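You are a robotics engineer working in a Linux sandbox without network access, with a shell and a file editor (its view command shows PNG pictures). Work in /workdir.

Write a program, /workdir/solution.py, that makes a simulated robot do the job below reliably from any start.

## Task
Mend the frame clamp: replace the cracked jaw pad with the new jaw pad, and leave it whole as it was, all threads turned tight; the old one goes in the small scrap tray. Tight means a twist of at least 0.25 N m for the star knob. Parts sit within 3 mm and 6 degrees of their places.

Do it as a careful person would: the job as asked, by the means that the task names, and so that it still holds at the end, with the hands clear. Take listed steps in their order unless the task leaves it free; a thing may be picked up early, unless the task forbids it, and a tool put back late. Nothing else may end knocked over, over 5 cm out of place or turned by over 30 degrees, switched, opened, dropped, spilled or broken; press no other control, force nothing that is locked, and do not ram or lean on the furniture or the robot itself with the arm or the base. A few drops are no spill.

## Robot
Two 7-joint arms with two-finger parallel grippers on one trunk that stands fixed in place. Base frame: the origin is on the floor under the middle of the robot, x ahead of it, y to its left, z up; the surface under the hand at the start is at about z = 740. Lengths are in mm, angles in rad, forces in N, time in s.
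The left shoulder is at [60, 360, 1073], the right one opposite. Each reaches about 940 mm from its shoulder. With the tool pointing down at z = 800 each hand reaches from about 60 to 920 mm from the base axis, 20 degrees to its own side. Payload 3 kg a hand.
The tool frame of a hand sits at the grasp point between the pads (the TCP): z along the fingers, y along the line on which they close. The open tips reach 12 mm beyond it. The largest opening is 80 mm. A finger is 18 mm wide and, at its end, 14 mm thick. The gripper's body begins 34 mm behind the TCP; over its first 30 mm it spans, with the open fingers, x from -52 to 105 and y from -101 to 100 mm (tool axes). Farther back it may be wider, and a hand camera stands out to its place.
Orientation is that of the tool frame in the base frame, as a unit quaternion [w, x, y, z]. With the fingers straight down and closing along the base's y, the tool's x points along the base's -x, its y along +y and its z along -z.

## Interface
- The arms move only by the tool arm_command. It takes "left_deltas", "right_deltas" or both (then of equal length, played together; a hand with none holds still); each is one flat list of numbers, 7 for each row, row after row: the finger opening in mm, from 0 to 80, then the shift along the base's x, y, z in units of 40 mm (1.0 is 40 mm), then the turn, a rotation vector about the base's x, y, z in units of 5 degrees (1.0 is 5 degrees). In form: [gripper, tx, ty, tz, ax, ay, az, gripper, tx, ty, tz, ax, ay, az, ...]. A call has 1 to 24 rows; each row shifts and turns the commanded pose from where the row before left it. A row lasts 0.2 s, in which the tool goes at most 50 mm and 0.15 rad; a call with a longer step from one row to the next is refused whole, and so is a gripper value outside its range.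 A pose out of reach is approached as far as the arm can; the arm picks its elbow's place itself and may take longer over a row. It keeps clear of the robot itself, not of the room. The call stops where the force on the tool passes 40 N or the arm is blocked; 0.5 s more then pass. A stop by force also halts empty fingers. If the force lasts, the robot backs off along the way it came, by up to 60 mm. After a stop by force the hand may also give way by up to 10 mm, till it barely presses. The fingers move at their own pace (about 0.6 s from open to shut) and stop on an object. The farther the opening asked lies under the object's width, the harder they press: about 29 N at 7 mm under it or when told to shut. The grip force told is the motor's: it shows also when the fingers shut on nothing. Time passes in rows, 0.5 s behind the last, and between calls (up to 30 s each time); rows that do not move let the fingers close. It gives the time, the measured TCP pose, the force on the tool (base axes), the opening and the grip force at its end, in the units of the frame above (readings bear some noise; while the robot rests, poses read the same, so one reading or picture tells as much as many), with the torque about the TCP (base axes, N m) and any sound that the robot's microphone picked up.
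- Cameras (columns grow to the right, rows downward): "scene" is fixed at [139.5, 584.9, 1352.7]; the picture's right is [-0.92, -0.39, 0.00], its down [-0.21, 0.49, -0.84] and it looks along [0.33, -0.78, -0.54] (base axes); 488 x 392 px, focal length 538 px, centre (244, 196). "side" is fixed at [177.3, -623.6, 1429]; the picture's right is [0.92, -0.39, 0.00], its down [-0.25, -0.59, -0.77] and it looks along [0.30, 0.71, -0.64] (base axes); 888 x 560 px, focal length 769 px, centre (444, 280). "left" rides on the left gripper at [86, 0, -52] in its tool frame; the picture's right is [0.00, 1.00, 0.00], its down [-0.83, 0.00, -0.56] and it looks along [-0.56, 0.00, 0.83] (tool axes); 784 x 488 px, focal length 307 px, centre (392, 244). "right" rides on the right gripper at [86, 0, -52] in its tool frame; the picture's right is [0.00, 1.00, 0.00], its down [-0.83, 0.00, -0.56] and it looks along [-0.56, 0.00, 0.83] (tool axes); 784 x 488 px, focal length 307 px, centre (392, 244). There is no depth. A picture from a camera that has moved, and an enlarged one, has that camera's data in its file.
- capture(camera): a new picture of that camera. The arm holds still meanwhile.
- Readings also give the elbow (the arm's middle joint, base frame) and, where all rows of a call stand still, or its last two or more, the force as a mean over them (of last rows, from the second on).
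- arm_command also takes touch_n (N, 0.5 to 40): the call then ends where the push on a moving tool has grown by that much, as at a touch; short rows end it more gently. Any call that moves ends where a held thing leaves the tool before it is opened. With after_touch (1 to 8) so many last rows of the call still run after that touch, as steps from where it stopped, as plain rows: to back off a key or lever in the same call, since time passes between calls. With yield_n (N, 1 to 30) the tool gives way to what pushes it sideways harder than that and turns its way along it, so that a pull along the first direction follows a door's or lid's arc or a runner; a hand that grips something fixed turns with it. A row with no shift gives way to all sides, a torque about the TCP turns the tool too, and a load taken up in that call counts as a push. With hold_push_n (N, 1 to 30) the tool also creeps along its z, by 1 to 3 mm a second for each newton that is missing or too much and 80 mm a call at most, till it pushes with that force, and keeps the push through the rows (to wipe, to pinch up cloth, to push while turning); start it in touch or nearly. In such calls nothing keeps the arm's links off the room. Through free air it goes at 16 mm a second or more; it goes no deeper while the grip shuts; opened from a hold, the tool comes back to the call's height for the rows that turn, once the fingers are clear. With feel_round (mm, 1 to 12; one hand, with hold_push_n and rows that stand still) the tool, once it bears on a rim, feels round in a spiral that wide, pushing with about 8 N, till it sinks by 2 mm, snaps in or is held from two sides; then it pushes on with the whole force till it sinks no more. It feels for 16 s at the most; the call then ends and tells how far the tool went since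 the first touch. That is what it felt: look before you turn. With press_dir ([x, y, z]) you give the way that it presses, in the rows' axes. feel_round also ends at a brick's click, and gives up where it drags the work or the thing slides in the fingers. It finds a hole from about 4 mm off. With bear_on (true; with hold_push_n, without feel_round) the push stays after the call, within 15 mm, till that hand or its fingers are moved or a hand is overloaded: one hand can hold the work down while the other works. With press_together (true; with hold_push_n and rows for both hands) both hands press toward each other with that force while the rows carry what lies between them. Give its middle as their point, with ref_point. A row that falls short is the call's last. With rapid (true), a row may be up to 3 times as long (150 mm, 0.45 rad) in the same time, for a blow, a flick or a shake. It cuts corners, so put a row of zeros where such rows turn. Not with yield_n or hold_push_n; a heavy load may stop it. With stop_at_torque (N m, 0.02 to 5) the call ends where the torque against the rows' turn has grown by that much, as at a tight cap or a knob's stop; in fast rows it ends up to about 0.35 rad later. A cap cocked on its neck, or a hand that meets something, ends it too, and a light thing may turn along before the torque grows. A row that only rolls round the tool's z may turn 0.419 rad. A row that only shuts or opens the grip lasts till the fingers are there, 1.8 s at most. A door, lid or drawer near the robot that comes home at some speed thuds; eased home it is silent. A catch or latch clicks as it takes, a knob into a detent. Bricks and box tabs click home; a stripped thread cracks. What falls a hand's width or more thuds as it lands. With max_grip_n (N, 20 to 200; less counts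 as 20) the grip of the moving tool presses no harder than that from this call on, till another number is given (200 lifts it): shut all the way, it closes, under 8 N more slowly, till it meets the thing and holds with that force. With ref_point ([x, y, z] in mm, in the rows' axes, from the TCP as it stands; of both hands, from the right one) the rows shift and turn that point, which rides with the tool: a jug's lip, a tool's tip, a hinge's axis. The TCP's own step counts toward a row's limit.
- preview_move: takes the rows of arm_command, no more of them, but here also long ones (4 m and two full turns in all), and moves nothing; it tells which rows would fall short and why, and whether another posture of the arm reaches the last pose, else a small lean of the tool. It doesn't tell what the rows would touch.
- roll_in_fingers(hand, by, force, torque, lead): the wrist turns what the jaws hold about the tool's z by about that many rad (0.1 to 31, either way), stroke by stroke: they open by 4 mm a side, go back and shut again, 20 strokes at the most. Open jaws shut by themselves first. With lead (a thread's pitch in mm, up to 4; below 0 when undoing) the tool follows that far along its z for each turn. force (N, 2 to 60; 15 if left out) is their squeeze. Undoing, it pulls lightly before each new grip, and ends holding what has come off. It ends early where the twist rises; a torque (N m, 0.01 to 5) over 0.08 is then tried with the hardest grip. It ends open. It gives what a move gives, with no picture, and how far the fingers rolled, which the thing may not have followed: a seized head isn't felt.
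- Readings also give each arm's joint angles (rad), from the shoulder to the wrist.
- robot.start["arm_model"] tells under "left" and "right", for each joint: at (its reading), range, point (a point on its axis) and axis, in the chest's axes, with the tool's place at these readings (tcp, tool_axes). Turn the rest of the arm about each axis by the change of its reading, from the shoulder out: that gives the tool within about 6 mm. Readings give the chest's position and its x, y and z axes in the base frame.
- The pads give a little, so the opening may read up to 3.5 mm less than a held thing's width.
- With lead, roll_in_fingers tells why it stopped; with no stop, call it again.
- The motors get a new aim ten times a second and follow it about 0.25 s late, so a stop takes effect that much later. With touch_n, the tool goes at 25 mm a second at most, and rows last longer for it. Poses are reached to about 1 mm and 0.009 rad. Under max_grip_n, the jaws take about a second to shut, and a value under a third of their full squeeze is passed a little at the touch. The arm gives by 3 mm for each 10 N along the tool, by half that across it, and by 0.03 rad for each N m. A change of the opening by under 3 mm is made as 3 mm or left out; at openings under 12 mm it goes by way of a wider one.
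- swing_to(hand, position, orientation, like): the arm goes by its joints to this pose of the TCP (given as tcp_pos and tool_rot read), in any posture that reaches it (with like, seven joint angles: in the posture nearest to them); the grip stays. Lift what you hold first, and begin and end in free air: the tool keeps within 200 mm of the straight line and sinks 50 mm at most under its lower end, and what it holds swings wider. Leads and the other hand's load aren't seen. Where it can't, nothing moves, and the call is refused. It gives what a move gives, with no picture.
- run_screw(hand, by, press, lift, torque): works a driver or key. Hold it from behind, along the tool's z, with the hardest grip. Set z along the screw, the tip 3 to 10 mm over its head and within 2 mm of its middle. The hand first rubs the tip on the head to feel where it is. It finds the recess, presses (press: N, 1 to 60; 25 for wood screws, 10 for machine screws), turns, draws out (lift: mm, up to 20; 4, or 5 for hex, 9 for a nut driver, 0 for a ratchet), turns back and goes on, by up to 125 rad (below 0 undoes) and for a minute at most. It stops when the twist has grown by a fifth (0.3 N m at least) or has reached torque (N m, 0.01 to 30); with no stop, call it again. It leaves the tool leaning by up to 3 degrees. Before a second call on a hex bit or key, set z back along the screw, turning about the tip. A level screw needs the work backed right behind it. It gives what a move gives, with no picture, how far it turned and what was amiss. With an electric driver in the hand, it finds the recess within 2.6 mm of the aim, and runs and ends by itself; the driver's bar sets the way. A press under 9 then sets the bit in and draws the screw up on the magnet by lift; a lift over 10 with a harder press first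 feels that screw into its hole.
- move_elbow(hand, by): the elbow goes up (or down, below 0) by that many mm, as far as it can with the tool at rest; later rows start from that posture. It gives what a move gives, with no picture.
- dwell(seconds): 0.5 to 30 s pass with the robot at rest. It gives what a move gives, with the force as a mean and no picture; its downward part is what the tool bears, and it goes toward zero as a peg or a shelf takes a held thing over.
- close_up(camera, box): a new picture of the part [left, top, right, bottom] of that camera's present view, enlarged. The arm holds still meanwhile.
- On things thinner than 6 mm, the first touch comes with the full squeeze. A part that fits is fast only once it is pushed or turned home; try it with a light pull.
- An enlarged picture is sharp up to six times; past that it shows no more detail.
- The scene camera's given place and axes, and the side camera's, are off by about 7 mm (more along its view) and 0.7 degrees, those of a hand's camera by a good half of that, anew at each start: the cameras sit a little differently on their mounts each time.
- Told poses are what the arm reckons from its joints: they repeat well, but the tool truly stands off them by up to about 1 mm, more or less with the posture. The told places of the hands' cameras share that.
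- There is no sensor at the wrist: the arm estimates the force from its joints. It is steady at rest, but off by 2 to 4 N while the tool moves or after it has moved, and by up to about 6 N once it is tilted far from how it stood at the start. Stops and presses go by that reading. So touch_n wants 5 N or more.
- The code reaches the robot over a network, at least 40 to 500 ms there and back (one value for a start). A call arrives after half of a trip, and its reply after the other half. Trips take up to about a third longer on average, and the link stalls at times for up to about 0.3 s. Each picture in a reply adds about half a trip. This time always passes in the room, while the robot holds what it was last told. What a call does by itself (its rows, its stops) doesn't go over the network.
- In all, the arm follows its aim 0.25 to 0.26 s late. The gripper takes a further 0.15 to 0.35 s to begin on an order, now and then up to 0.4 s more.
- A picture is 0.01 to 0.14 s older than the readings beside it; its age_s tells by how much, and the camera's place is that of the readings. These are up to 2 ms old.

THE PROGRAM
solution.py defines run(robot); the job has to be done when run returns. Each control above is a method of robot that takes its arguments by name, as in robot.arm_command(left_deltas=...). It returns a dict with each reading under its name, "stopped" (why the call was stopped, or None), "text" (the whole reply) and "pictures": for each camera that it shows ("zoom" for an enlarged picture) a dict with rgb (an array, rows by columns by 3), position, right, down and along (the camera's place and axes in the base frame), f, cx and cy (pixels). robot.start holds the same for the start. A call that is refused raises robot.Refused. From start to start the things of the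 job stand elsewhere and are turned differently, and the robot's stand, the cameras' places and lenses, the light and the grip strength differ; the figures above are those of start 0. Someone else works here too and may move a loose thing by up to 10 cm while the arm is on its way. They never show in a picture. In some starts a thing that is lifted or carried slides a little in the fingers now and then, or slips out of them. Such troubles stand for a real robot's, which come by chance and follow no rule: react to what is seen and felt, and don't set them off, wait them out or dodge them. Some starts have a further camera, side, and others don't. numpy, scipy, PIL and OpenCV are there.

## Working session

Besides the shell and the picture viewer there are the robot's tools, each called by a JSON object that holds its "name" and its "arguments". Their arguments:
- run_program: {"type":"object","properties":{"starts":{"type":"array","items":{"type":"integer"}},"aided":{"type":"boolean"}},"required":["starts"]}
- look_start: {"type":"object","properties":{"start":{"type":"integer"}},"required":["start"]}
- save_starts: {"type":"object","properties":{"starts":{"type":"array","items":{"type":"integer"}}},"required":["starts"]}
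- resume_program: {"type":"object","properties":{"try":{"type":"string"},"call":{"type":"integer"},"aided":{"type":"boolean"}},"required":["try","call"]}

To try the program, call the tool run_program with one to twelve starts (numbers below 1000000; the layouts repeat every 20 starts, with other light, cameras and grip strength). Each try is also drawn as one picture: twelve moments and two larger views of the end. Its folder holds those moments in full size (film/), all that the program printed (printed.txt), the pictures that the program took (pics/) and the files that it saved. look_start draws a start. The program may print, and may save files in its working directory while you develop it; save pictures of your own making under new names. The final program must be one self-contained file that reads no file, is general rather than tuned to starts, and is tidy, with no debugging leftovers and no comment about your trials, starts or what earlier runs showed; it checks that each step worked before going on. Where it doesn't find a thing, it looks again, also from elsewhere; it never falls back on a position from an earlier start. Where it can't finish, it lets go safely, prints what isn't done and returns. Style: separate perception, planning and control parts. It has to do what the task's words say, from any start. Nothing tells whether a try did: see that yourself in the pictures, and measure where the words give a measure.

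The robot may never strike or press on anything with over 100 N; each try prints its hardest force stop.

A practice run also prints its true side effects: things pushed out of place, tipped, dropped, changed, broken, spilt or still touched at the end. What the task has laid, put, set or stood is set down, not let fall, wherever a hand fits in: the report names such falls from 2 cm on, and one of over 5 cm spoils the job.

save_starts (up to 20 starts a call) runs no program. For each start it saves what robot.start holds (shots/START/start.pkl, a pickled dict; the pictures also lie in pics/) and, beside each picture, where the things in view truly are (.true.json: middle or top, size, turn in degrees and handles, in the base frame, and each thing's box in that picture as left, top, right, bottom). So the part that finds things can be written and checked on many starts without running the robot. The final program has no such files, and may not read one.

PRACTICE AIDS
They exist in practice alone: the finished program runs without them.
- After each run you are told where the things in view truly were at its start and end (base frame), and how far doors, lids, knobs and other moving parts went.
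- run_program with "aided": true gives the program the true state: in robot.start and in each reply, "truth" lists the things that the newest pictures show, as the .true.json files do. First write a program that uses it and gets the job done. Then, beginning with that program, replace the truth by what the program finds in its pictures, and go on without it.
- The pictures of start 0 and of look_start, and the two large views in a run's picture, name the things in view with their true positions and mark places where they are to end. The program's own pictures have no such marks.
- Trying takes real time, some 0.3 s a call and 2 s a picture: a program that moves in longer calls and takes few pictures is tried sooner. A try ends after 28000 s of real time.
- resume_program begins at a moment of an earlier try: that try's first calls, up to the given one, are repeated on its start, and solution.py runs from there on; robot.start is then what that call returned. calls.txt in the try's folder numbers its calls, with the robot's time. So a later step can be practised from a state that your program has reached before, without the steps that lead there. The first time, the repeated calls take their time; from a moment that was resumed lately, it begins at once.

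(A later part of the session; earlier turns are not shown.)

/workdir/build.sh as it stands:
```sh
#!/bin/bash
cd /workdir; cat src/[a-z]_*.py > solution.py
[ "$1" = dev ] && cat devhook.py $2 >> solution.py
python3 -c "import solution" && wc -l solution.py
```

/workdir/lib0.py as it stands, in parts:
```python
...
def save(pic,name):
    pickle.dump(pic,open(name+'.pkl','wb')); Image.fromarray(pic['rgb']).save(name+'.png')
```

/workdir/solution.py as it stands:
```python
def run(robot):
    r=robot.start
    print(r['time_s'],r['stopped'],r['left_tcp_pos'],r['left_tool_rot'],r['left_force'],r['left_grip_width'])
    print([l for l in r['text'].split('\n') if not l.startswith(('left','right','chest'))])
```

View /workdir/v/chk59.png

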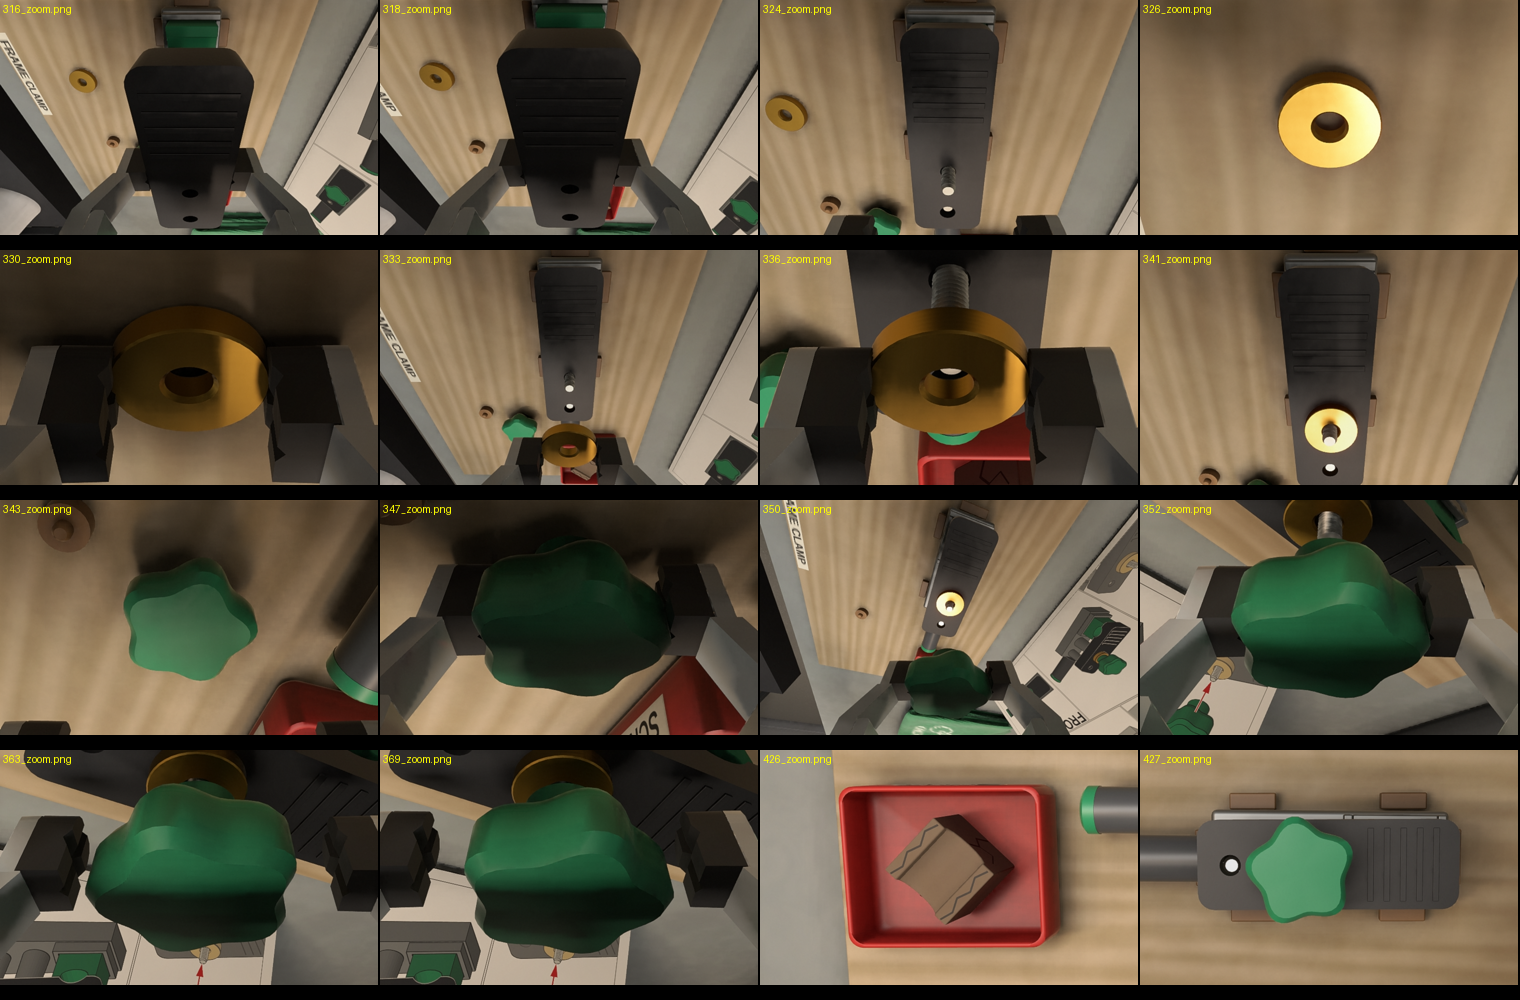

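```bash
cd /workdir && ./build.sh && md5sum solution.py /tmp/final_047.py
```

```text
2304 solution.py
d6cf14e982b1d3ebb25b2a860dffcbf9  solution.py
d6cf14e982b1d3ebb25b2a860dffcbf9  /tmp/final_047.py
```

{"name": "run_program", "arguments": {"starts": [64,65,66,67,68,69,70,71,72,73,74,75]}}

```text
start 64: the program ran to its end; ended at 503 s after 300 calls; force stops 0; side effects: none; picture: runs/057_start64/film.png
truly, at the start (base frame, mm): new jaw pad middle [475.0, 110.0, 764.0], turned 75.0 degrees; clamp upper jaw middle [540.0, 133.0, 810.0], turned -90.0 degrees; thrust washer middle [540.0, 119.0, 822.0], turned -90.0 degrees; star knob middle [539.0, 119.0, 839.0], turned -90.0 degrees; cracked jaw pad middle [540.0, 170.0, 784.0], turned -90.0 degrees; clamp scrap top [570.0, -85.0, 753.0], turned -90.0 degrees; small scrap tray middle [570.0, -85.0, 763.0], turned -90.0 degrees; clamp lower jaw middle [540.0, 97.0, 792.0], turned -90.0 degrees; frame clamp kit board middle [495.0, 120.0, 751.0], turned -90.0 degrees; folded green t-shirt middle [724.0, -394.0, 769.0], turned -89.0 degrees; folded green t-shirt middle [741.0, -389.0, 749.0], turned -91.0 degrees; frame clamp leaflet middle [813.0, 39.0, 873.0], turned -91.0 degrees; green crew t-shirt middle [694.0, 659.0, 797.0], its own corners (two of the hem, then the upper outer ends) [[603.0, 695.0, 746.0], [642.0, 665.0, 745.0], [587.0, 570.0, 754.0], [605.0, 630.0, 745.0]], the middle of its top edge [732.0, 654.0, 841.0], 11% lying open
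truly, at the end (base frame, mm): new jaw pad middle [540.0, 171.0, 784.0], turned 90.0 degrees; clamp upper jaw middle [539.0, 134.0, 810.0], turned -90.0 degrees; thrust washer middle [539.0, 120.0, 822.0], turned -149.0 degrees; star knob middle [541.0, 118.0, 839.0], turned 36.0 degrees; cracked jaw pad middle [569.0, -84.0, 768.0], turned -45.0 degrees; clamp scrap top [570.0, -85.0, 753.0], turned -90.0 degrees; green crew t-shirt middle [694.0, 659.0, 797.0], its own corners (two of the hem, then the upper outer ends) [[603.0, 695.0, 746.0], [642.0, 665.0, 745.0], [587.0, 570.0, 754.0], [605.0, 630.0, 745.0]], the middle of its top edge [732.0, 654.0, 841.0], 11% lying open
The clamp is mended and the cracked pad is in the scrap tray.

start 65: the program ran to its end; ended at 512 s after 275 calls; force stops 0; side effects: none; picture: runs/057_start65/film.png
truly, at the start (base frame, mm): new jaw pad middle [491.0, 168.0, 764.0], turned -61.0 degrees; clamp upper jaw middle [540.0, 33.0, 810.0], turned -90.0 degrees; thrust washer middle [540.0, 19.0, 822.0], turned -90.0 degrees; star knob middle [539.0, 19.0, 839.0], turned -90.0 degrees; cracked jaw pad middle [540.0, 70.0, 784.0], turned -90.0 degrees; clamp scrap top [570.0, -185.0, 753.0], turned -90.0 degrees; small scrap tray middle [570.0, -185.0, 763.0], turned -90.0 degrees; clamp lower jaw middle [540.0, -3.0, 792.0], turned -90.0 degrees; frame clamp kit board middle [495.0, 20.0, 751.0], turned -90.0 degrees; frame clamp leaflet middle [795.0, 115.0, 873.0], turned -85.0 degrees
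truly, at the end (base frame, mm): new jaw pad middle [540.0, 71.0, 784.0], turned -90.0 degrees; clamp upper jaw middle [539.0, 34.0, 810.0], turned -90.0 degrees; thrust washer middle [540.0, 20.0, 822.0], turned -15.0 degrees; star knob middle [539.0, 18.0, 839.0], turned -23.0 degrees; cracked jaw pad middle [571.0, -185.0, 768.0], turned -135.0 degrees; clamp scrap top [570.0, -185.0, 753.0], turned -90.0 degrees; green crew t-shirt middle [694.0, 559.0, 797.0], its own corners (two of the hem, then the upper outer ends) [[602.0, 595.0, 746.0], [641.0, 565.0, 745.0], [586.0, 470.0, 754.0], [605.0, 530.0, 745.0]], the middle of its top edge [732.0, 554.0, 841.0], 11% lying open
The clamp is mended and the cracked pad is in the scrap tray.

start 66: the program ran to its end; ended at 436 s after 267 calls; force stops 0; side effects: none; picture: runs/057_start66/film.png
truly, at the start (base frame, mm): new jaw pad middle [492.0, 177.0, 764.0], turned -52.0 degrees; clamp upper jaw middle [490.0, -67.0, 810.0], turned -90.0 degrees; thrust washer middle [490.0, -81.0, 822.0], turned -90.0 degrees; star knob middle [489.0, -81.0, 839.0], turned -90.0 degrees; cracked jaw pad middle [490.0, -30.0, 784.0], turned -90.0 degrees; clamp scrap top [520.0, -285.0, 753.0], turned -90.0 degrees; small scrap tray middle [520.0, -285.0, 763.0], turned -90.0 degrees; clamp lower jaw middle [490.0, -103.0, 792.0], turned -90.0 degrees; frame clamp kit board middle [445.0, -80.0, 751.0], turned -90.0 degrees; frame clamp leaflet middle [770.0, -31.0, 873.0], turned -88.0 degrees; green crew t-shirt middle [644.0, 459.0, 797.0], its own corners (two of the hem, then the upper outer ends) [[552.0, 495.0, 746.0], [591.0, 465.0, 745.0], [536.0, 370.0, 754.0], [555.0, 430.0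, 745.0]], the middle of its top edge [682.0, 454.0, 841.0], 11% lying open; shirt basket middle [640.0, 460.0, 762.0], turned 90.0 degrees
truly, at the end (base frame, mm): new jaw pad middle [491.0, -30.0, 784.0], turned -90.0 degrees; clamp upper jaw middle [489.0, -67.0, 810.0], turned -91.0 degrees; thrust washer middle [490.0, -81.0, 822.0], turned -30.0 degrees; star knob middle [489.0, -82.0, 839.0], turned -17.0 degrees; cracked jaw pad middle [519.0, -285.0, 768.0], turned -134.0 degrees; clamp scrap top [520.0, -285.0, 753.0], turned -90.0 degrees; green crew t-shirt middle [644.0, 459.0, 797.0], its own corners (two of the hem, then the upper outer ends) [[552.0, 495.0, 746.0], [591.0, 465.0, 745.0], [536.0, 370.0, 754.0], [555.0, 430.0, 745.0]], the middle of its top edge [682.0, 454.0, 841.0], 11% lying open; small scrap tray middle [520.0, -285.0, 763.0], turned -90.0 degrees; shirt basket middle [640.0, 460.0, 762.0], turned 90.0 degrees; folded green t-shirt middle [674.0, -594.0, 769.0], turned -89.0 degrees; folded green t-shirt middle [691.0, -589.0, 749.0], turned -91.0 degrees
The clamp is mended and the cracked pad is in the scrap tray.

start 67: the program ran to its end; ended at 482 s after 281 calls; force stops 0; side effects: none; picture: runs/057_start67/film.png
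truly, at the start (base frame, mm): new jaw pad middle [441.0, 174.0, 764.0], turned 139.0 degrees; clamp upper jaw middle [490.0, -17.0, 810.0], turned -90.0 degrees; thrust washer middle [490.0, -31.0, 822.0], turned -90.0 degrees; star knob middle [489.0, -31.0, 839.0], turned -90.0 degrees; cracked jaw pad middle [490.0, 20.0, 784.0], turned -90.0 degrees; clamp scrap top [520.0, -235.0, 753.0], turned -90.0 degrees; frame clamp leaflet middle [789.0, -5.0, 873.0], turned -88.0 degrees; clamp lower jaw middle [490.0, -53.0, 792.0], turned -90.0 degrees; small scrap tray middle [520.0, -235.0, 763.0], turned -90.0 degrees; green crew t-shirt middle [644.0, 509.0, 797.0], its own corners (two of the hem, then the upper outer ends) [[552.0, 545.0, 746.0], [591.0, 515.0, 745.0], [536.0, 420.0, 754.0], [555.0, 480.0, 745.0]], the middle of its top edge [682.0, 504.0, 841.0], 11% lying open; frame clamp kit board middle [445.0, -30.0, 751.0], turned -90.0 degrees; shirt basket middle [640.0, 510.0, 762.0], turned 90.0 degrees
truly, at the end (base frame, mm): new jaw pad middle [490.0, 19.0, 784.0], turned 90.0 degrees; clamp upper jaw middle [489.0, -17.0, 810.0], turned -90.0 degrees; thrust washer middle [490.0, -33.0, 822.0], turned -91.0 degrees; star knob middle [490.0, -33.0, 839.0], turned -9.0 degrees; cracked jaw pad middle [521.0, -235.0, 768.0], turned -135.0 degrees; clamp scrap top [520.0, -235.0, 753.0], turned -90.0 degrees; green crew t-shirt middle [644.0, 509.0, 797.0], its own corners (two of the hem, then the upper outer ends) [[552.0, 545.0, 746.0], [591.0, 515.0, 745.0], [536.0, 420.0, 754.0], [555.0, 480.0, 745.0]], the middle of its top edge [682.0, 504.0, 841.0], 11% lying open; shirt basket middle [640.0, 510.0, 762.0], turned 90.0 degrees; folded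 green t-shirt middle [674.0, -544.0, 769.0], turned -89.0 degrees; folded green t-shirt middle [691.0, -539.0, 749.0], turned -91.0 degrees; small scrap tray middle [520.0, -235.0, 763.0], turned -90.0 degrees
Trying again: the fingers met something on their way to the upper jaw.
The clamp is mended and the cracked pad is in the scrap tray.

start 68: the program ran to its end; ended at 484 s after 298 calls; force stops 0; side effects: none; picture: runs/057_start68/film.png
truly, at the start (base frame, mm): new jaw pad middle [484.0, 210.0, 764.0], turned -127.0 degrees; clamp upper jaw middle [490.0, 83.0, 810.0], turned -90.0 degrees; thrust washer middle [490.0, 69.0, 822.0], turned -90.0 degrees; star knob middle [489.0, 69.0, 839.0], turned -90.0 degrees; cracked jaw pad middle [490.0, 120.0, 784.0], turned -90.0 degrees; clamp scrap top [520.0, -135.0, 753.0], turned -90.0 degrees; small scrap tray middle [520.0, -135.0, 763.0], turned -90.0 degrees; clamp lower jaw middle [490.0, 47.0, 792.0], turned -90.0 degrees; frame clamp kit board middle [445.0, 70.0, 751.0], turned -90.0 degrees; frame clamp leaflet middle [771.0, -8.0, 873.0], turned -101.0 degrees; folded green t-shirt middle [674.0, -444.0, 769.0], turned -89.0 degrees; folded green t-shirt middle [691.0, -439.0, 749.0], turned -91.0 degrees
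truly, at the end (base frame, mm): new jaw pad middle [490.0, 120.0, 784.0], turned -90.0 degrees; clamp upper jaw middle [489.0, 83.0, 810.0], turned -89.0 degrees; thrust washer middle [491.0, 69.0, 822.0], turned -14.0 degrees; star knob middle [488.0, 69.0, 839.0], turned -114.0 degrees; cracked jaw pad middle [521.0, -134.0, 768.0], turned -135.0 degrees; clamp scrap top [520.0, -135.0, 753.0], turned -90.0 degrees; green crew t-shirt middle [644.0, 609.0, 797.0], its own corners (two of the hem, then the upper outer ends) [[553.0, 645.0, 746.0], [592.0, 615.0, 745.0], [537.0, 520.0, 754.0], [555.0, 580.0, 745.0]], the middle of its top edge [682.0, 604.0, 841.0], 11% lying open; folded green t-shirt middle [674.0, -444.0, 769.0], turned -89.0 degrees; shirt basket middle [640.0, 610.0, 762.0], turned 90.0 degrees; folded green t-shirt middle [691.0, -439.0, 749.0], turned -91.0 degrees
Trying again: the star knob slipped out.
The clamp is mended and the cracked pad is in the scrap tray.

start 69: the program ran to its end; ended at 428 s after 266 calls; force stops 0; side effects: none; picture: runs/057_start69/film.png
truly, at the start (base frame, mm): new jaw pad middle [393.0, 138.0, 764.0], turned -170.0 degrees; clamp upper jaw middle [490.0, 83.0, 810.0], turned -90.0 degrees; thrust washer middle [490.0, 69.0, 822.0], turned -90.0 degrees; star knob middle [488.0, 69.0, 839.0], turned -90.0 degrees; cracked jaw pad middle [490.0, 120.0, 784.0], turned -90.0 degrees; clamp scrap top [520.0, -135.0, 753.0], turned -90.0 degrees; small scrap tray middle [520.0, -135.0, 763.0], turned -90.0 degrees; clamp lower jaw middle [490.0, 47.0, 792.0], turned -90.0 degrees; frame clamp kit board middle [445.0, 70.0, 751.0], turned -90.0 degrees; folded green t-shirt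 middle [674.0, -444.0, 769.0], turned -89.0 degrees; folded green t-shirt middle [691.0, -439.0, 749.0], turned -91.0 degrees; frame clamp leaflet middle [785.0, 106.0, 873.0], turned -92.0 degrees; green crew t-shirt middle [644.0, 609.0, 797.0], its own corners (two of the hem, then the upper outer ends) [[552.0, 645.0, 746.0], [591.0, 615.0, 745.0], [536.0, 520.0, 754.0], [555.0, 580.0, 745.0]], the middle of its top edge [682.0, 604.0, 841.0], 11% lying open
truly, at the end (base frame, mm): new jaw pad middle [490.0, 120.0, 784.0], turned -90.0 degrees; clamp upper jaw middle [490.0, 83.0, 810.0], turned -90.0 degrees; thrust washer middle [490.0, 68.0, 822.0], turned -90.0 degrees; star knob middle [490.0, 67.0, 839.0], turned -3.0 degrees; cracked jaw pad middle [522.0, -133.0, 768.0], turned -135.0 degrees; clamp scrap top [520.0, -135.0, 753.0], turned -90.0 degrees; green crew t-shirt middle [644.0, 609.0, 797.0], its own corners (two of the hem, then the upper outer ends) [[552.0, 645.0, 746.0], [591.0, 615.0, 745.0], [536.0, 520.0, 754.0], [555.0, 580.0, 745.0]], the middle of its top edge [682.0, 604.0, 841.0], 11% lying open; folded green t-shirt middle [674.0, -444.0, 769.0], turned -89.0 degrees; shirt basket middle [640.0, 610.0, 762.0], turned 90.0 degrees; folded green t-shirt middle [691.0, -439.0, 749.0], turned -91.0 degrees
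The clamp is mended and the cracked pad is in the scrap tray.

start 70: the program ran to its end; ended at 454 s after 283 calls; force stops 0; side effects: none; picture: runs/057_start70/film.png
truly, at the start (base frame, mm): new jaw pad middle [567.0, -7.0, 764.0], turned -36.0 degrees; clamp upper jaw middle [640.0, 33.0, 810.0], turned -90.0 degrees; thrust washer middle [640.0, 19.0, 822.0], turned -90.0 degrees; star knob middle [639.0, 19.0, 839.0], turned -90.0 degrees; cracked jaw pad middle [640.0, 70.0, 784.0], turned -90.0 degrees; clamp scrap top [670.0, -185.0, 753.0], turned -90.0 degrees; small scrap tray middle [670.0, -185.0, 763.0], turned -90.0 degrees; clamp lower jaw middle [640.0, -3.0, 792.0], turned -90.0 degrees; frame clamp kit board middle [595.0, 20.0, 751.0], turned -90.0 degrees
truly, at the end (base frame, mm): new jaw pad middle [641.0, 71.0, 784.0], turned -90.0 degrees; clamp upper jaw middle [640.0, 33.0, 810.0], turned -91.0 degrees; thrust washer middle [640.0, 18.0, 822.0], turned -91.0 degrees; star knob middle [640.0, 17.0, 839.0], turned -5.0 degrees; cracked jaw pad middle [670.0, -184.0, 768.0], turned -45.0 degrees; clamp scrap top [670.0, -185.0, 753.0], turned -90.0 degrees
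The clamp is mended and the cracked pad is in the scrap tray.

start 71: the program ran to its end; ended at 604 s after 338 calls; force stops 0; side effects: none; picture: runs/057_start71/film.png
truly, at the start (base frame, mm): new jaw pad middle [511.0, 212.0, 764.0], turned 77.0 degrees; clamp upper jaw middle [590.0, 133.0, 810.0], turned -90.0 degrees; thrust washer middle [590.0, 119.0, 822.0], turned -90.0 degrees; star knob middle [588.0, 119.0, 839.0], turned -90.0 degrees; cracked jaw pad middle [590.0, 170.0, 784.0], turned -90.0 degrees; clamp scrap top [620.0, -85.0, 753.0], turned -90.0 degrees; small scrap tray middle [620.0, -85.0, 763.0], turned -90.0 degrees; clamp lower jaw middle [590.0, 97.0, 792.0], turned -90.0 degrees; frame clamp kit board middle [545.0, 120.0, 751.0], turned -90.0 degrees; folded green t-shirt middle [774.0, -394.0, 769.0], turned -89.0 degrees; folded green t-shirt middle [791.0, -389.0, 749.0], turned -91.0 degrees; frame clamp leaflet middle [857.0, 135.0, 873.0], turned -86.0 degrees
truly, at the end (base frame, mm): new jaw pad middle [591.0, 170.0, 784.0], turned 90.0 degrees; clamp upper jaw middle [591.0, 133.0, 810.0], turned -91.0 degrees; thrust washer middle [591.0, 118.0, 822.0], turned -72.0 degrees; star knob middle [590.0, 117.0, 839.0], turned 10.0 degrees; cracked jaw pad middle [620.0, -85.0, 768.0], turned -44.0 degrees; clamp scrap top [620.0, -85.0, 753.0], turned -90.0 degrees
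Trying again: the thrust washer slipped out.
Trying again: the fingers did not get the star knob.
Trying again: the left hand was stopped on its way.
The clamp is mended and the cracked pad is in the scrap tray.

start 72: the program ran to its end; ended at 450 s after 266 calls; force stops 0; side effects: none; picture: runs/057_start72/film.png
truly, at the start (base frame, mm): new jaw pad middle [455.0, 128.0, 764.0], turned 102.0 degrees; clamp upper jaw middle [540.0, -67.0, 810.0], turned -90.0 degrees; thrust washer middle [540.0, -81.0, 822.0], turned -90.0 degrees; star knob middle [539.0, -81.0, 839.0], turned -90.0 degrees; cracked jaw pad middle [540.0, -30.0, 784.0], turned -90.0 degrees; clamp scrap top [570.0, -285.0, 753.0], turned -90.0 degrees; small scrap tray middle [570.0, -285.0, 763.0], turned -90.0 degrees; clamp lower jaw middle [540.0, -103.0, 792.0], turned -90.0 degrees; green crew t-shirt middle [694.0, 459.0, 797.0], its own corners (two of the hem, then the upper outer ends) [[602.0, 495.0, 746.0], [641.0, 465.0, 745.0], [586.0, 370.0, 754.0], [605.0, 430.0, 745.0]], the middle of its top edge [732.0, 454.0, 841.0], 11% lying open; frame clamp kit board middle [495.0, -80.0, 751.0], turned -90.0 degrees; frame clamp leaflet middle [808.0, -176.0, 873.0], turned -93.0 degrees; shirt basket middle [690.0, 460.0, 762.0], turned 90.0 degrees
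truly, at the end (base frame, mm): new jaw pad middle [541.0, -29.0, 784.0], turned 90.0 degrees; clamp upper jaw middle [540.0, -66.0, 810.0], turned -90.0 degrees; thrust washer middle [540.0, -81.0, 822.0], turned -18.0 degrees; star knob middle [539.0, -82.0, 839.0], turned -13.0 degrees; cracked jaw pad middle [569.0, -283.0, 768.0], turned -45.0 degrees; clamp scrap top [570.0, -285.0, 753.0], turned -90.0 degrees; green crew t-shirt middle [694.0, 459.0, 797.0], its own corners (two of the hem, then the upper outer ends) [[602.0, 495.0, 746.0], [641.0, 465.0, 745.0], [586.0, 370.0, 754.0], [605.0, 430.0, 745.0]], the middle of its top edge [732.0, 454.0, 841.0], 11% lying open; small scrap tray middle [570.0, -285.0, 763.0], turned -90.0 degrees; shirt basket middle [690.0, 460.0, 762.0], turned 90.0 degrees
The clamp is mended and the cracked pad is in the scrap tray.

start 73: the program ran to its end; ended at 452 s after 269 calls; force stops 0; side effects: none; picture: runs/057_start73/film.png
truly, at the start (base frame, mm): new jaw pad middle [536.0, 235.0, 764.0], turned -165.0 degrees; clamp upper jaw middle [640.0, 133.0, 810.0], turned -90.0 degrees; thrust washer middle [640.0, 119.0, 822.0], turned -90.0 degrees; star knob middle [638.0, 119.0, 839.0], turned -90.0 degrees; cracked jaw pad middle [640.0, 170.0, 784.0], turned -90.0 degrees; clamp scrap top [670.0, -85.0, 753.0], turned -90.0 degrees; small scrap tray middle [670.0, -85.0, 763.0], turned -90.0 degrees; folded green t-shirt middle [824.0, -394.0, 769.0], turned -89.0 degrees; folded green t-shirt middle [841.0, -389.0, 749.0], turned -91.0 degrees; clamp lower jaw middle [640.0, 97.0, 792.0], turned -90.0 degrees; frame clamp leaflet middle [938.0, 30.0, 873.0], turned -74.0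 degrees; frame clamp kit board middle [595.0, 120.0, 751.0], turned -90.0 degrees
truly, at the end (base frame, mm): new jaw pad middle [641.0, 170.0, 784.0], turned 90.0 degrees; clamp upper jaw middle [640.0, 133.0, 810.0], turned -90.0 degrees; thrust washer middle [639.0, 118.0, 822.0], turned -167.0 degrees; star knob middle [640.0, 117.0, 839.0], turned 7.0 degrees; cracked jaw pad middle [670.0, -83.0, 768.0], turned -45.0 degrees; clamp scrap top [670.0, -85.0, 753.0], turned -90.0 degrees
The clamp is mended and the cracked pad is in the scrap tray.

start 74: the program ran to its end; ended at 540 s after 275 calls; force stops 0; side effects: none; picture: runs/057_start74/film.png
truly, at the start (base frame, mm): new jaw pad middle [640.0, 149.0, 764.0], turned -147.0 degrees; clamp upper jaw middle [640.0, -67.0, 810.0], turned -90.0 degrees; thrust washer middle [640.0, -81.0, 822.0], turned -90.0 degrees; star knob middle [639.0, -81.0, 839.0], turned -90.0 degrees; cracked jaw pad middle [640.0, -30.0, 784.0], turned -90.0 degrees; clamp scrap top [670.0, -285.0, 753.0], turned -90.0 degrees; frame clamp kit board middle [595.0, -80.0, 751.0], turned -90.0 degrees; clamp lower jaw middle [640.0, -103.0, 792.0], turned -90.0 degrees; small scrap tray middle [670.0, -285.0, 763.0], turned -90.0 degrees
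truly, at the end (base frame, mm): new jaw pad middle [640.0, -30.0, 784.0], turned -91.0 degrees; clamp upper jaw middle [640.0, -66.0, 810.0], turned -90.0 degrees; thrust washer middle [640.0, -81.0, 822.0], turned -15.0 degrees; star knob middle [640.0, -82.0, 839.0], turned -4.0 degrees; cracked jaw pad middle [670.0, -284.0, 768.0], turned -135.0 degrees; clamp scrap top [670.0, -285.0, 753.0], turned -90.0 degrees
The clamp is mended and the cracked pad is in the scrap tray.

start 75: the program ran to its end; ended at 484 s after 268 calls; force stops 0; side effects: none; picture: runs/057_start75/film.png
truly, at the start (base frame, mm): new jaw pad middle [566.0, 265.0, 764.0], turned -99.0 degrees; clamp upper jaw middle [640.0, 133.0, 810.0], turned -90.0 degrees; thrust washer middle [640.0, 119.0, 822.0], turned -90.0 degrees; star knob middle [639.0, 119.0, 839.0], turned -90.0 degrees; cracked jaw pad middle [640.0, 170.0, 784.0], turned -90.0 degrees; clamp scrap top [670.0, -85.0, 753.0], turned -90.0 degrees; small scrap tray middle [670.0, -85.0, 763.0], turned -90.0 degrees; frame clamp kit board middle [595.0, 120.0, 751.0], turned -90.0 degrees; clamp lower jaw middle [640.0, 97.0, 792.0], turned -90.0 degrees
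truly, at the end (base frame, mm): new jaw pad middle [641.0, 169.0, 784.0], turned -91.0 degrees; clamp upper jaw middle [640.0, 133.0, 810.0], turned -90.0 degrees; thrust washer middle [640.0, 118.0, 822.0], turned -106.0 degrees; star knob middle [640.0, 117.0, 839.0], turned 4.0 degrees; cracked jaw pad middle [671.0, -84.0, 768.0], turned -45.0 degrees; clamp scrap top [670.0, -85.0, 753.0], turned -90.0 degrees
The clamp is mended and the cracked pad is in the scrap tray.
```

```bash
cd /workdir && for s in 67 68 71; do echo "== $s"; awk '{d=$2-p; p=$2; if (NR>78) printf "%s:%s%.1f ", $1, substr($4,1,2), d}' runs/057_start$s/calls.txt | cut -c1-2300; echo; done
```

```text
== 67
79:ar0.8 80:cl0.2 81:ar1.3 82:ar1.1 83:cl0.2 84:ar2.2 85:ar5.5 86:cl0.1 87:ar1.8 88:ar3.5 89:ar1.1 90:ar1.2 91:cl0.2 92:ar2.2 93:cl0.2 94:ar1.5 95:ar3.8 96:ar1.7 97:cl0.1 98:ar2.6 99:ar2.4 100:cl0.1 101:ar1.6 102:ar3.2 103:ar1.3 104:ar1.2 105:cl0.2 106:ar1.8 107:cl0.1 108:ar1.3 109:ar3.9 110:ar1.2 111:cl0.2 112:ar3.3 113:ar3.0 114:cl0.2 115:ar1.6 116:ar3.5 117:ar1.1 118:ar1.2 119:cl0.2 120:ar1.9 121:cl0.1 122:ar1.1 123:ar3.9 124:ar1.4 125:cl0.2 126:ar2.3 127:ar3.2 128:cl0.1 129:ar1.7 130:ar3.3 131:ar1.3 132:ar1.2 133:cl0.2 134:ar3.5 135:cl0.2 136:ar1.1 137:ar3.8 138:ar1.3 139:cl0.1 140:ar2.0 141:ar2.3 142:cl0.1 143:ar2.1 144:cl0.1 145:ar1.2 146:ar3.0 147:ar1.3 148:ar1.2 149:cl0.2 150:ar1.9 151:cl0.2 152:ar1.0 153:ar3.1 154:ar1.2 155:ar1.5 156:ar3.9 157:ca0.1 158:cl0.4 159:ar3.6 160:cl0.2 161:ar3.3 162:cl0.2 163:ar3.4 164:cl0.1 165:ar22.3 166:cl0.2 167:ar1.0 168:ar3.9 169:ar1.3 170:cl0.1 171:ar2.0 172:ar2.1 173:cl0.1 174:ar1.7 175:cl0.1 176:ar1.2 177:ar5.5 178:ar1.2 179:ar1.3 180:ar1.2 181:cl0.2 182:ar2.0 183:cl0.2 184:ar1.2 185:ar3.8 186:ar1.3 187:cl0.1 188:ar2.0 189:ar1.7 190:cl0.1 191:ar1.9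 192:cl0.1 193:ar1.2 194:ar4.1 195:ar1.1 196:ar1.2 197:cl0.2 198:ar2.3 199:cl0.1 200:ar1.2 201:ar3.8 202:ar1.3 203:cl0.1 204:ar2.0 205:ar1.9 206:cl0.2 207:ar5.0 208:cl0.1 209:ar1.2 210:ar2.7 211:ar0.8 212:ar4.5 213:ar0.8 214:ar1.3 215:ar1.2 216:ar1.1 217:ar3.0 218:cl0.2 219:ar0.9 220:ar1.5 221:ar3.2 222:ar1.0 223:ar3.1 224:cl0.1 225:ar1.0 226:ar1.2 227:ar3.5 228:ar1.3 229:ar3.0 230:cl0.2 231:ar0.9 232:ar1.5 233:ar3.0 234:ar1.1 235:ar3.2 236:cl0.1 237:ar1.0 238:ar1.2 239:ar3.5 240:ar1.6 241:ar3.1 242:cl0.1 243:ar1.0 244:ar1.5 245:ar3.0 246:ar1.3 247:ar3.0 248:cl0.2 249:ar1.0 250:ar1.2 251:ar5.5 252:ar4.2 253:ar1.3 254:ar3.1 255:cl0.1 256:ar1.0 257:ar1.2 258:ar6.3 259:ar4.8 260:ar1.3 261:ar3.0 262:cl0.2 263:ar1.0 264:ar1.2 265:ar5.5 266:ar1.3 267:ar2.0 268:cl0.2 269:ar0.9 270:ar1.3 271:ar1.2 272:ar1.3 273:ar1.2 274:ar1.1 275:ar1.3 276:cl0.1 277:ar2.2 278:cl0.2 279:cl0.3 280:ar1.4 281:ar3.7 

== 68
79:ar0.8 80:cl0.0 81:ar1.3 82:ar0.9 83:cl0.1 84:ar2.0 85:ar3.8 86:cl0.1 87:ar1.6 88:ar3.4 89:ar1.2 90:ar1.2 91:cl0.0 92:ar3.7 93:cl0.1 94:ar1.3 95:ar3.7 96:ar1.2 97:cl0.0 98:ar2.5 99:ar2.1 100:cl0.1 101:ar1.5 102:ar3.3 103:ar1.0 104:ar1.2 105:cl0.0 106:ar1.6 107:cl0.1 108:ar1.0 109:ar3.8 110:ar1.2 111:cl0.0 112:ar3.3 113:ar3.1 114:cl0.0 115:ar1.6 116:ar3.4 117:ar1.1 118:ar1.2 119:cl0.1 120:ar2.1 121:cl0.1 122:ar1.0 123:ar3.7 124:ar1.2 125:cl0.0 126:ar2.3 127:ar3.0 128:cl0.1 129:ar1.5 130:ar3.3 131:ar1.1 132:ar1.2 133:cl0.0 134:ar3.0 135:cl0.3 136:ar0.9 137:ar3.8 138:ar1.1 139:cl0.1 140:ar1.8 141:ar1.8 142:cl0.1 143:ar1.9 144:cl0.0 145:ar1.1 146:ar3.1 147:ar1.2 148:ar1.2 149:cl0.0 150:ar2.6 151:cl0.1 152:ar0.9 153:ar3.7 154:ar1.2 155:cl0.1 156:ar1.8 157:ar2.2 158:cl0.1 159:ar1.5 160:cl0.0 161:ar1.1 162:ar5.3 163:ar1.2 164:ar1.0 165:ar1.2 166:cl0.0 167:ar3.3 168:cl0.1 169:ar1.0 170:ar3.7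 171:ar1.0 172:cl0.1 173:ar1.8 174:ar3.1 175:cl0.1 176:ar1.6 177:cl0.1 178:ar1.0 179:ar4.1 180:ar1.1 181:ar1.2 182:cl0.0 183:ar3.7 184:cl0.1 185:ar1.1 186:ar3.7 187:ar1.2 188:cl0.0 189:ar2.7 190:ar2.4 191:cl0.0 192:ar4.3 193:cl0.0 194:ar1.1 195:ar2.2 196:ar1.2 197:ar1.3 198:ar2.8 199:ca0.1 200:cl0.1 201:ar3.5 202:cl0.0 203:ar3.4 204:cl0.0 205:ar3.3 206:cl0.0 207:ar24.2 208:cl0.1 209:ar0.8 210:ar3.8 211:ar1.2 212:ar0.7 213:cl0.1 214:ar1.2 215:ar1.0 216:cl0.0 217:ar2.1 218:ar2.9 219:cl0.0 220:ar5.5 221:ar1.0 222:cl0.0 223:ar1.1 224:ar2.0 225:ar0.8 226:ar4.3 227:ar0.8 228:ar1.1 229:ar1.2 230:ar1.2 231:ar2.9 232:cl0.1 233:ar0.8 234:ar1.2 235:ar2.9 236:ar1.2 237:ar3.0 238:cl0.0 239:ar0.9 240:ar1.1 241:ar3.0 242:ar1.1 243:ar3.2 244:cl0.0 245:ar0.9 246:ar1.1 247:ar3.0 248:ar1.1 249:ar3.0 250:cl0.1 251:ar0.8 252:ar1.3 253:ar3.0 254:ar1.2 255:ar2.9 256:cl0.1 257:ar0.8 258:ar1.2 259:ar2.9 260:ar1.2 261:ar2.9 262:cl0.1 263:ar0.8 264:ar1.2 265:ar5.4 266:ar4.3 267:ar1.2 268:ar2.9 269:cl0.1 270:ar0.8 271:ar1.9 272:ar5.8 273:ar4.5 274:ar1.9 275:ar3.0 276:cl0.0 277:ar0.9 278:ar1.3 279:ar5.5 280:ar1.2 281:ar2.0 282:cl0.0 283:ar0.8 284:ar1.2 285:ar1.2 286:ar1.1 287:ar1.2 288:ar1.1 289:ar1.2 290:ar1.1 291:ar1.0 292:ar1.2 293:cl0.0 294:ar2.2 295:cl0.1 296:cl0.4 297:ar1.2 298:ar3.2 

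== 71
79:ar0.9 80:cl0.3 81:ar1.4 82:ar1.2 83:cl0.2 84:ar2.4 85:ar4.2 86:cl0.3 87:ar1.8 88:ar3.7 89:ar1.3 90:ar1.4 91:cl0.2 92:ar3.3 93:cl0.3 94:ar1.6 95:ar3.9 96:ar1.3 97:cl0.3 98:ar1.9 99:ar1.4 100:ar1.5 101:ar3.4 102:ca0.2 103:cl0.4 104:ar3.7 105:cl0.2 106:ar3.5 107:cl0.4 108:ar3.6 109:cl0.2 110:ar10.4 111:cl0.2 112:ar1.6 113:ar3.9 114:ar1.3 115:cl0.3 116:ar2.7 117:ar2.3 118:cl0.3 119:ar1.7 120:ar3.7 121:ar1.3 122:ar1.4 123:cl0.2 124:ar1.9 125:cl0.3 126:ar1.2 127:ar3.9 128:ar1.8 129:cl0.2 130:ar3.5 131:ar3.0 132:cl0.2 133:ar1.8 134:ar3.5 135:ar1.3 136:ar1.4 137:cl0.2 138:ar1.7 139:cl0.2 140:ar1.2 141:ar3.9 142:ar1.4 143:cl0.2 144:ar2.5 145:ar3.2 146:cl0.2 147:ar1.8 148:ar3.5 149:ar1.4 150:ar1.3 151:cl0.3 152:ar3.2 153:cl0.2 154:ar1.3 155:ar3.9 156:ar1.4 157:cl0.2 158:ar2.1 159:ar1.6 160:cl0.3 161:ar2.1 162:cl0.2 163:ar1.4 164:ar3.2 165:ar1.4 166:ar1.3 167:cl0.2 168:ar1.6 169:cl0.2 170:ar1.2 171:ar3.9 172:ar1.3 173:cl0.3 174:ar2.0 175:ar2.0 176:cl0.2 177:ar1.8 178:cl0.2 179:ar1.3 180:ar5.5 181:ar1.5 182:ar1.3 183:ar1.4 184:cl0.2 185:ar2.3 186:cl0.2 187:ar1.3 188:ar4.0 189:ar1.5 190:cl0.2 191:ar2.2 192:ar1.8 193:cl0.3 194:ar1.9 195:cl0.3 196:ar1.2 197:ar2.5 198:ar1.1 199:ar1.2 200:cl0.3 201:ar1.3 202:ar4.1 203:ar1.3 204:ar1.3 205:cl0.3 206:ar3.5 207:cl0.3 208:ar1.3 209:ar4.1 210:ar1.3 211:ar1.4 212:ar1.1 213:ar1.7 214:ar2.5 215:ca0.3 216:cl0.5 217:ar3.7 218:cl0.2 219:ar3.5 220:cl0.2 221:ar3.5 222:cl0.3 223:ar11.4 224:cl0.2 225:ar1.4 226:ar4.1 227:ar1.4 228:cl0.2 229:ar2.1 230:ar1.6 231:ar1.2 232:ar1.5 233:ar2.9 234:ca0.3 235:cl0.4 236:ar3.7 237:cl0.3 238:ar3.4 239:cl0.3 240:ar3.5 241:cl0.2 242:ar12.8 243:cl0.3 244:ar1.9 245:ar4.0 246:ar1.3 247:cl0.4 248:ar2.1 249:ar1.9 250:cl0.3 251:ar1.9 252:ar3.6 253:ar1.1 254:ar1.3 255:cl0.3 256:ar1.8 257:cl0.2 258:ar1.3 259:ar4.0 260:ar1.3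 261:cl0.2 262:ar2.1 263:ar2.4 264:cl0.3 265:ar4.9 266:cl0.2 267:ar1.3 268:ar2.5 269:ar1.0 270:ar4.5 271:ar0.9 272:ar1.4 273:ar1.3 274:ar1.2 275:ar3.1 276:cl0.3 277:ar1.0 278:ar1.3 279:ar3.2 280:ar1.3 281:ar3.2 282:cl0.2 283:ar1.1 284:ar1.4 285:ar3.1 286:ar1.3 287:ar3.3 288:cl0.2 289:ar1.1 290:ar1.3 291:ar4.5 292:ar1.3 293:ar3.3 294:cl0.3 295:ar1.0 296:ar1.4 297:ar4.3 298:ar1.4 299:ar3.1 300:cl0.3 301:ar1.1 302:ar1.5 303:ar3.1 304:ar1.4 305:ar3.1 306:cl0.2 307:ar1.1 308:ar1.6 309:ar3.2 310:ar1.
```

View /workdir/runs/057_start67/film.png

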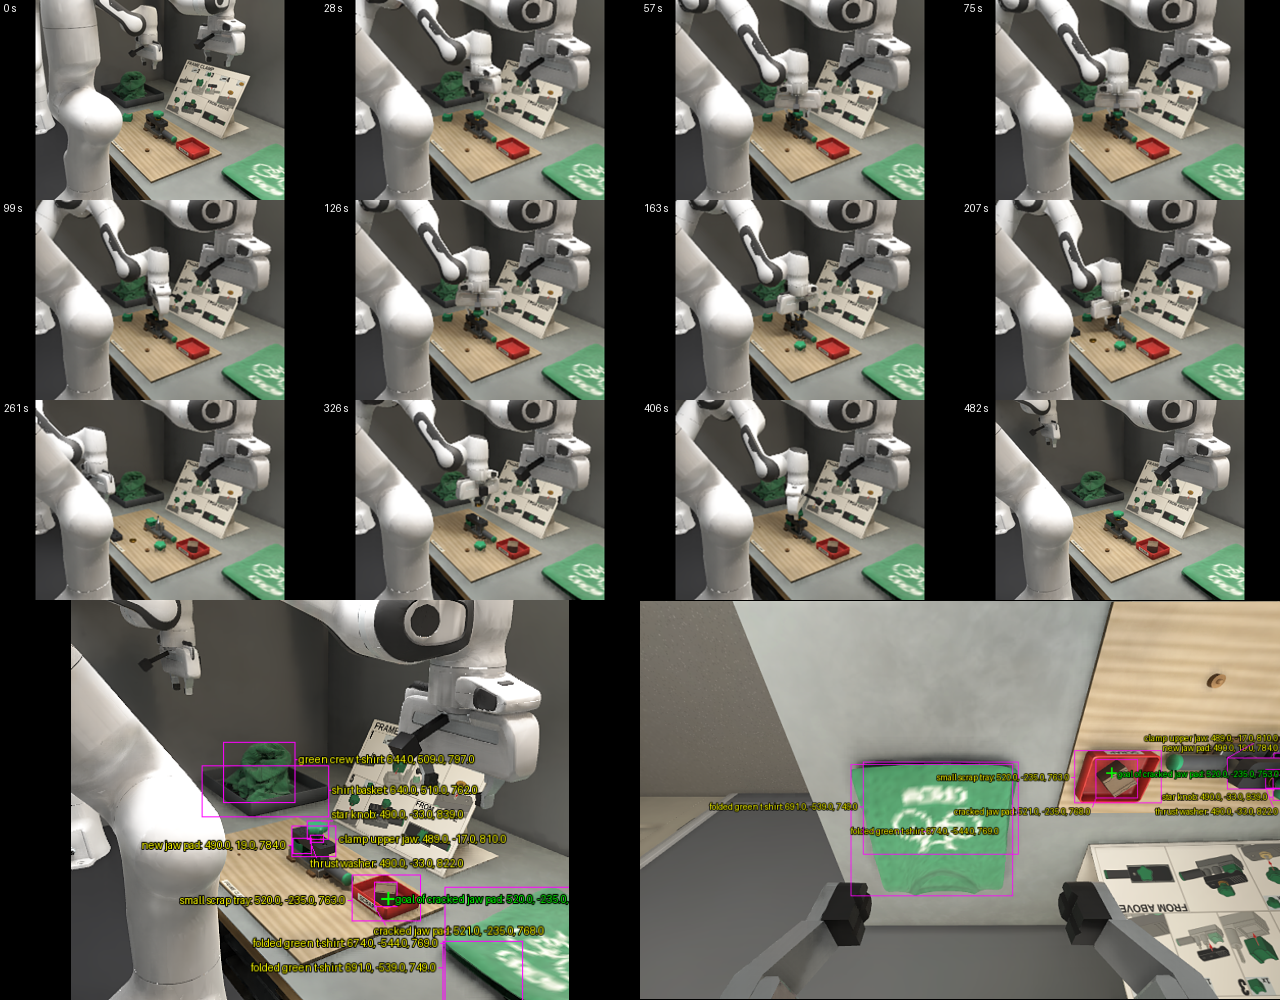

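View /workdir/runs/057_start71/film.png

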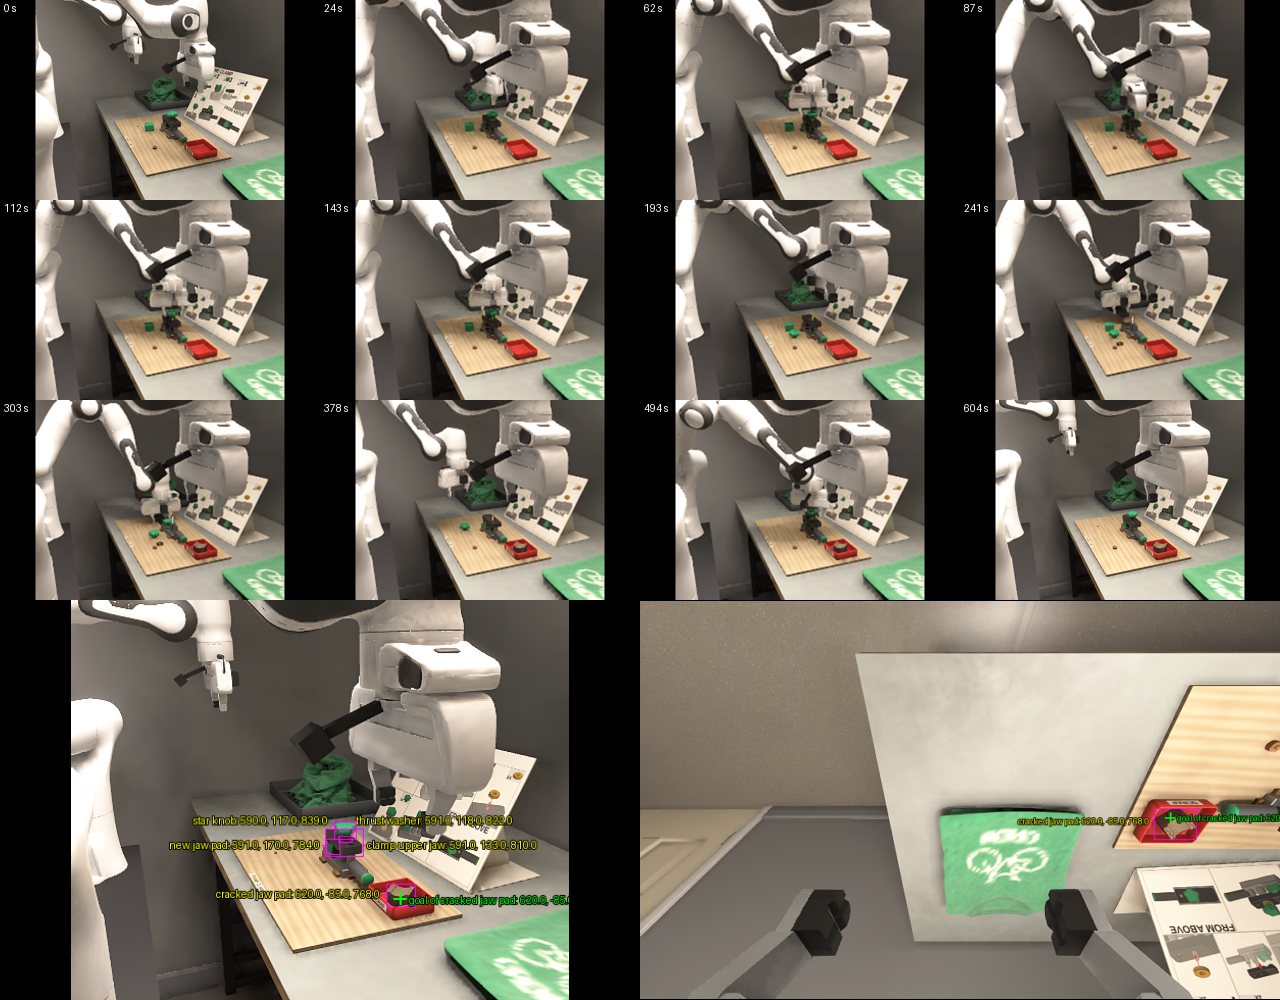

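```bash
cd /workdir && python3 - <<'E'
from PIL import Image, ImageDraw
import glob,re
def pics(run):
    fs=sorted(f for f in glob.glob(f'runs/{run}/pics/*.png') if not f.split('/')[-1].startswith('000'))
    calls=[l.split() for l in open(f'runs/{run}/calls.txt') if l.split()[-1] in('capture','close_up')]
    print(run,len(fs),len(calls))
    # align from the end on zoom / capture pictures
    z=[f for f in fs if 'zoom' in f]; cz=[int(c[0]) for c in calls if c[-1]=='close_up']
    print(len(z),len(cz))
    d=dict(zip(cz,z))
    c=[f for f in fs if 'zoom' not in f]; cc=[int(c[0]) for c in calls if c[-1]=='capture']
    print(len(c),len(cc))
    if len(c)==len(cc): d.update(zip(cc,c))
    return d
rows=[('057_start67',[119,151,158,160]),('057_start68',[191,193,200,202]),('057_start71',[207,216,228,235])]
W=Image.new('RGB',(4*380,3*250))
for r,(run,cs) in enumerate(rows):
    d=pics(run)
    for i,c in enumerate(cs):
        if c not in d: continue
        im=Image.open(d[c]).convert('RGB'); im.thumbnail((378,248)); ImageDraw.Draw(im).text((3,3),f'{run[-2:]} call {c}',fill=(255,255,0)); W.paste(im,(i*380,r*250))
W.save('v/chk57.png')
E
```

```text
057_start67 73 73
68 68
5 5
057_start68 77 77
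72 72
5 5
057_start71 92 92
85 85
7 7
```

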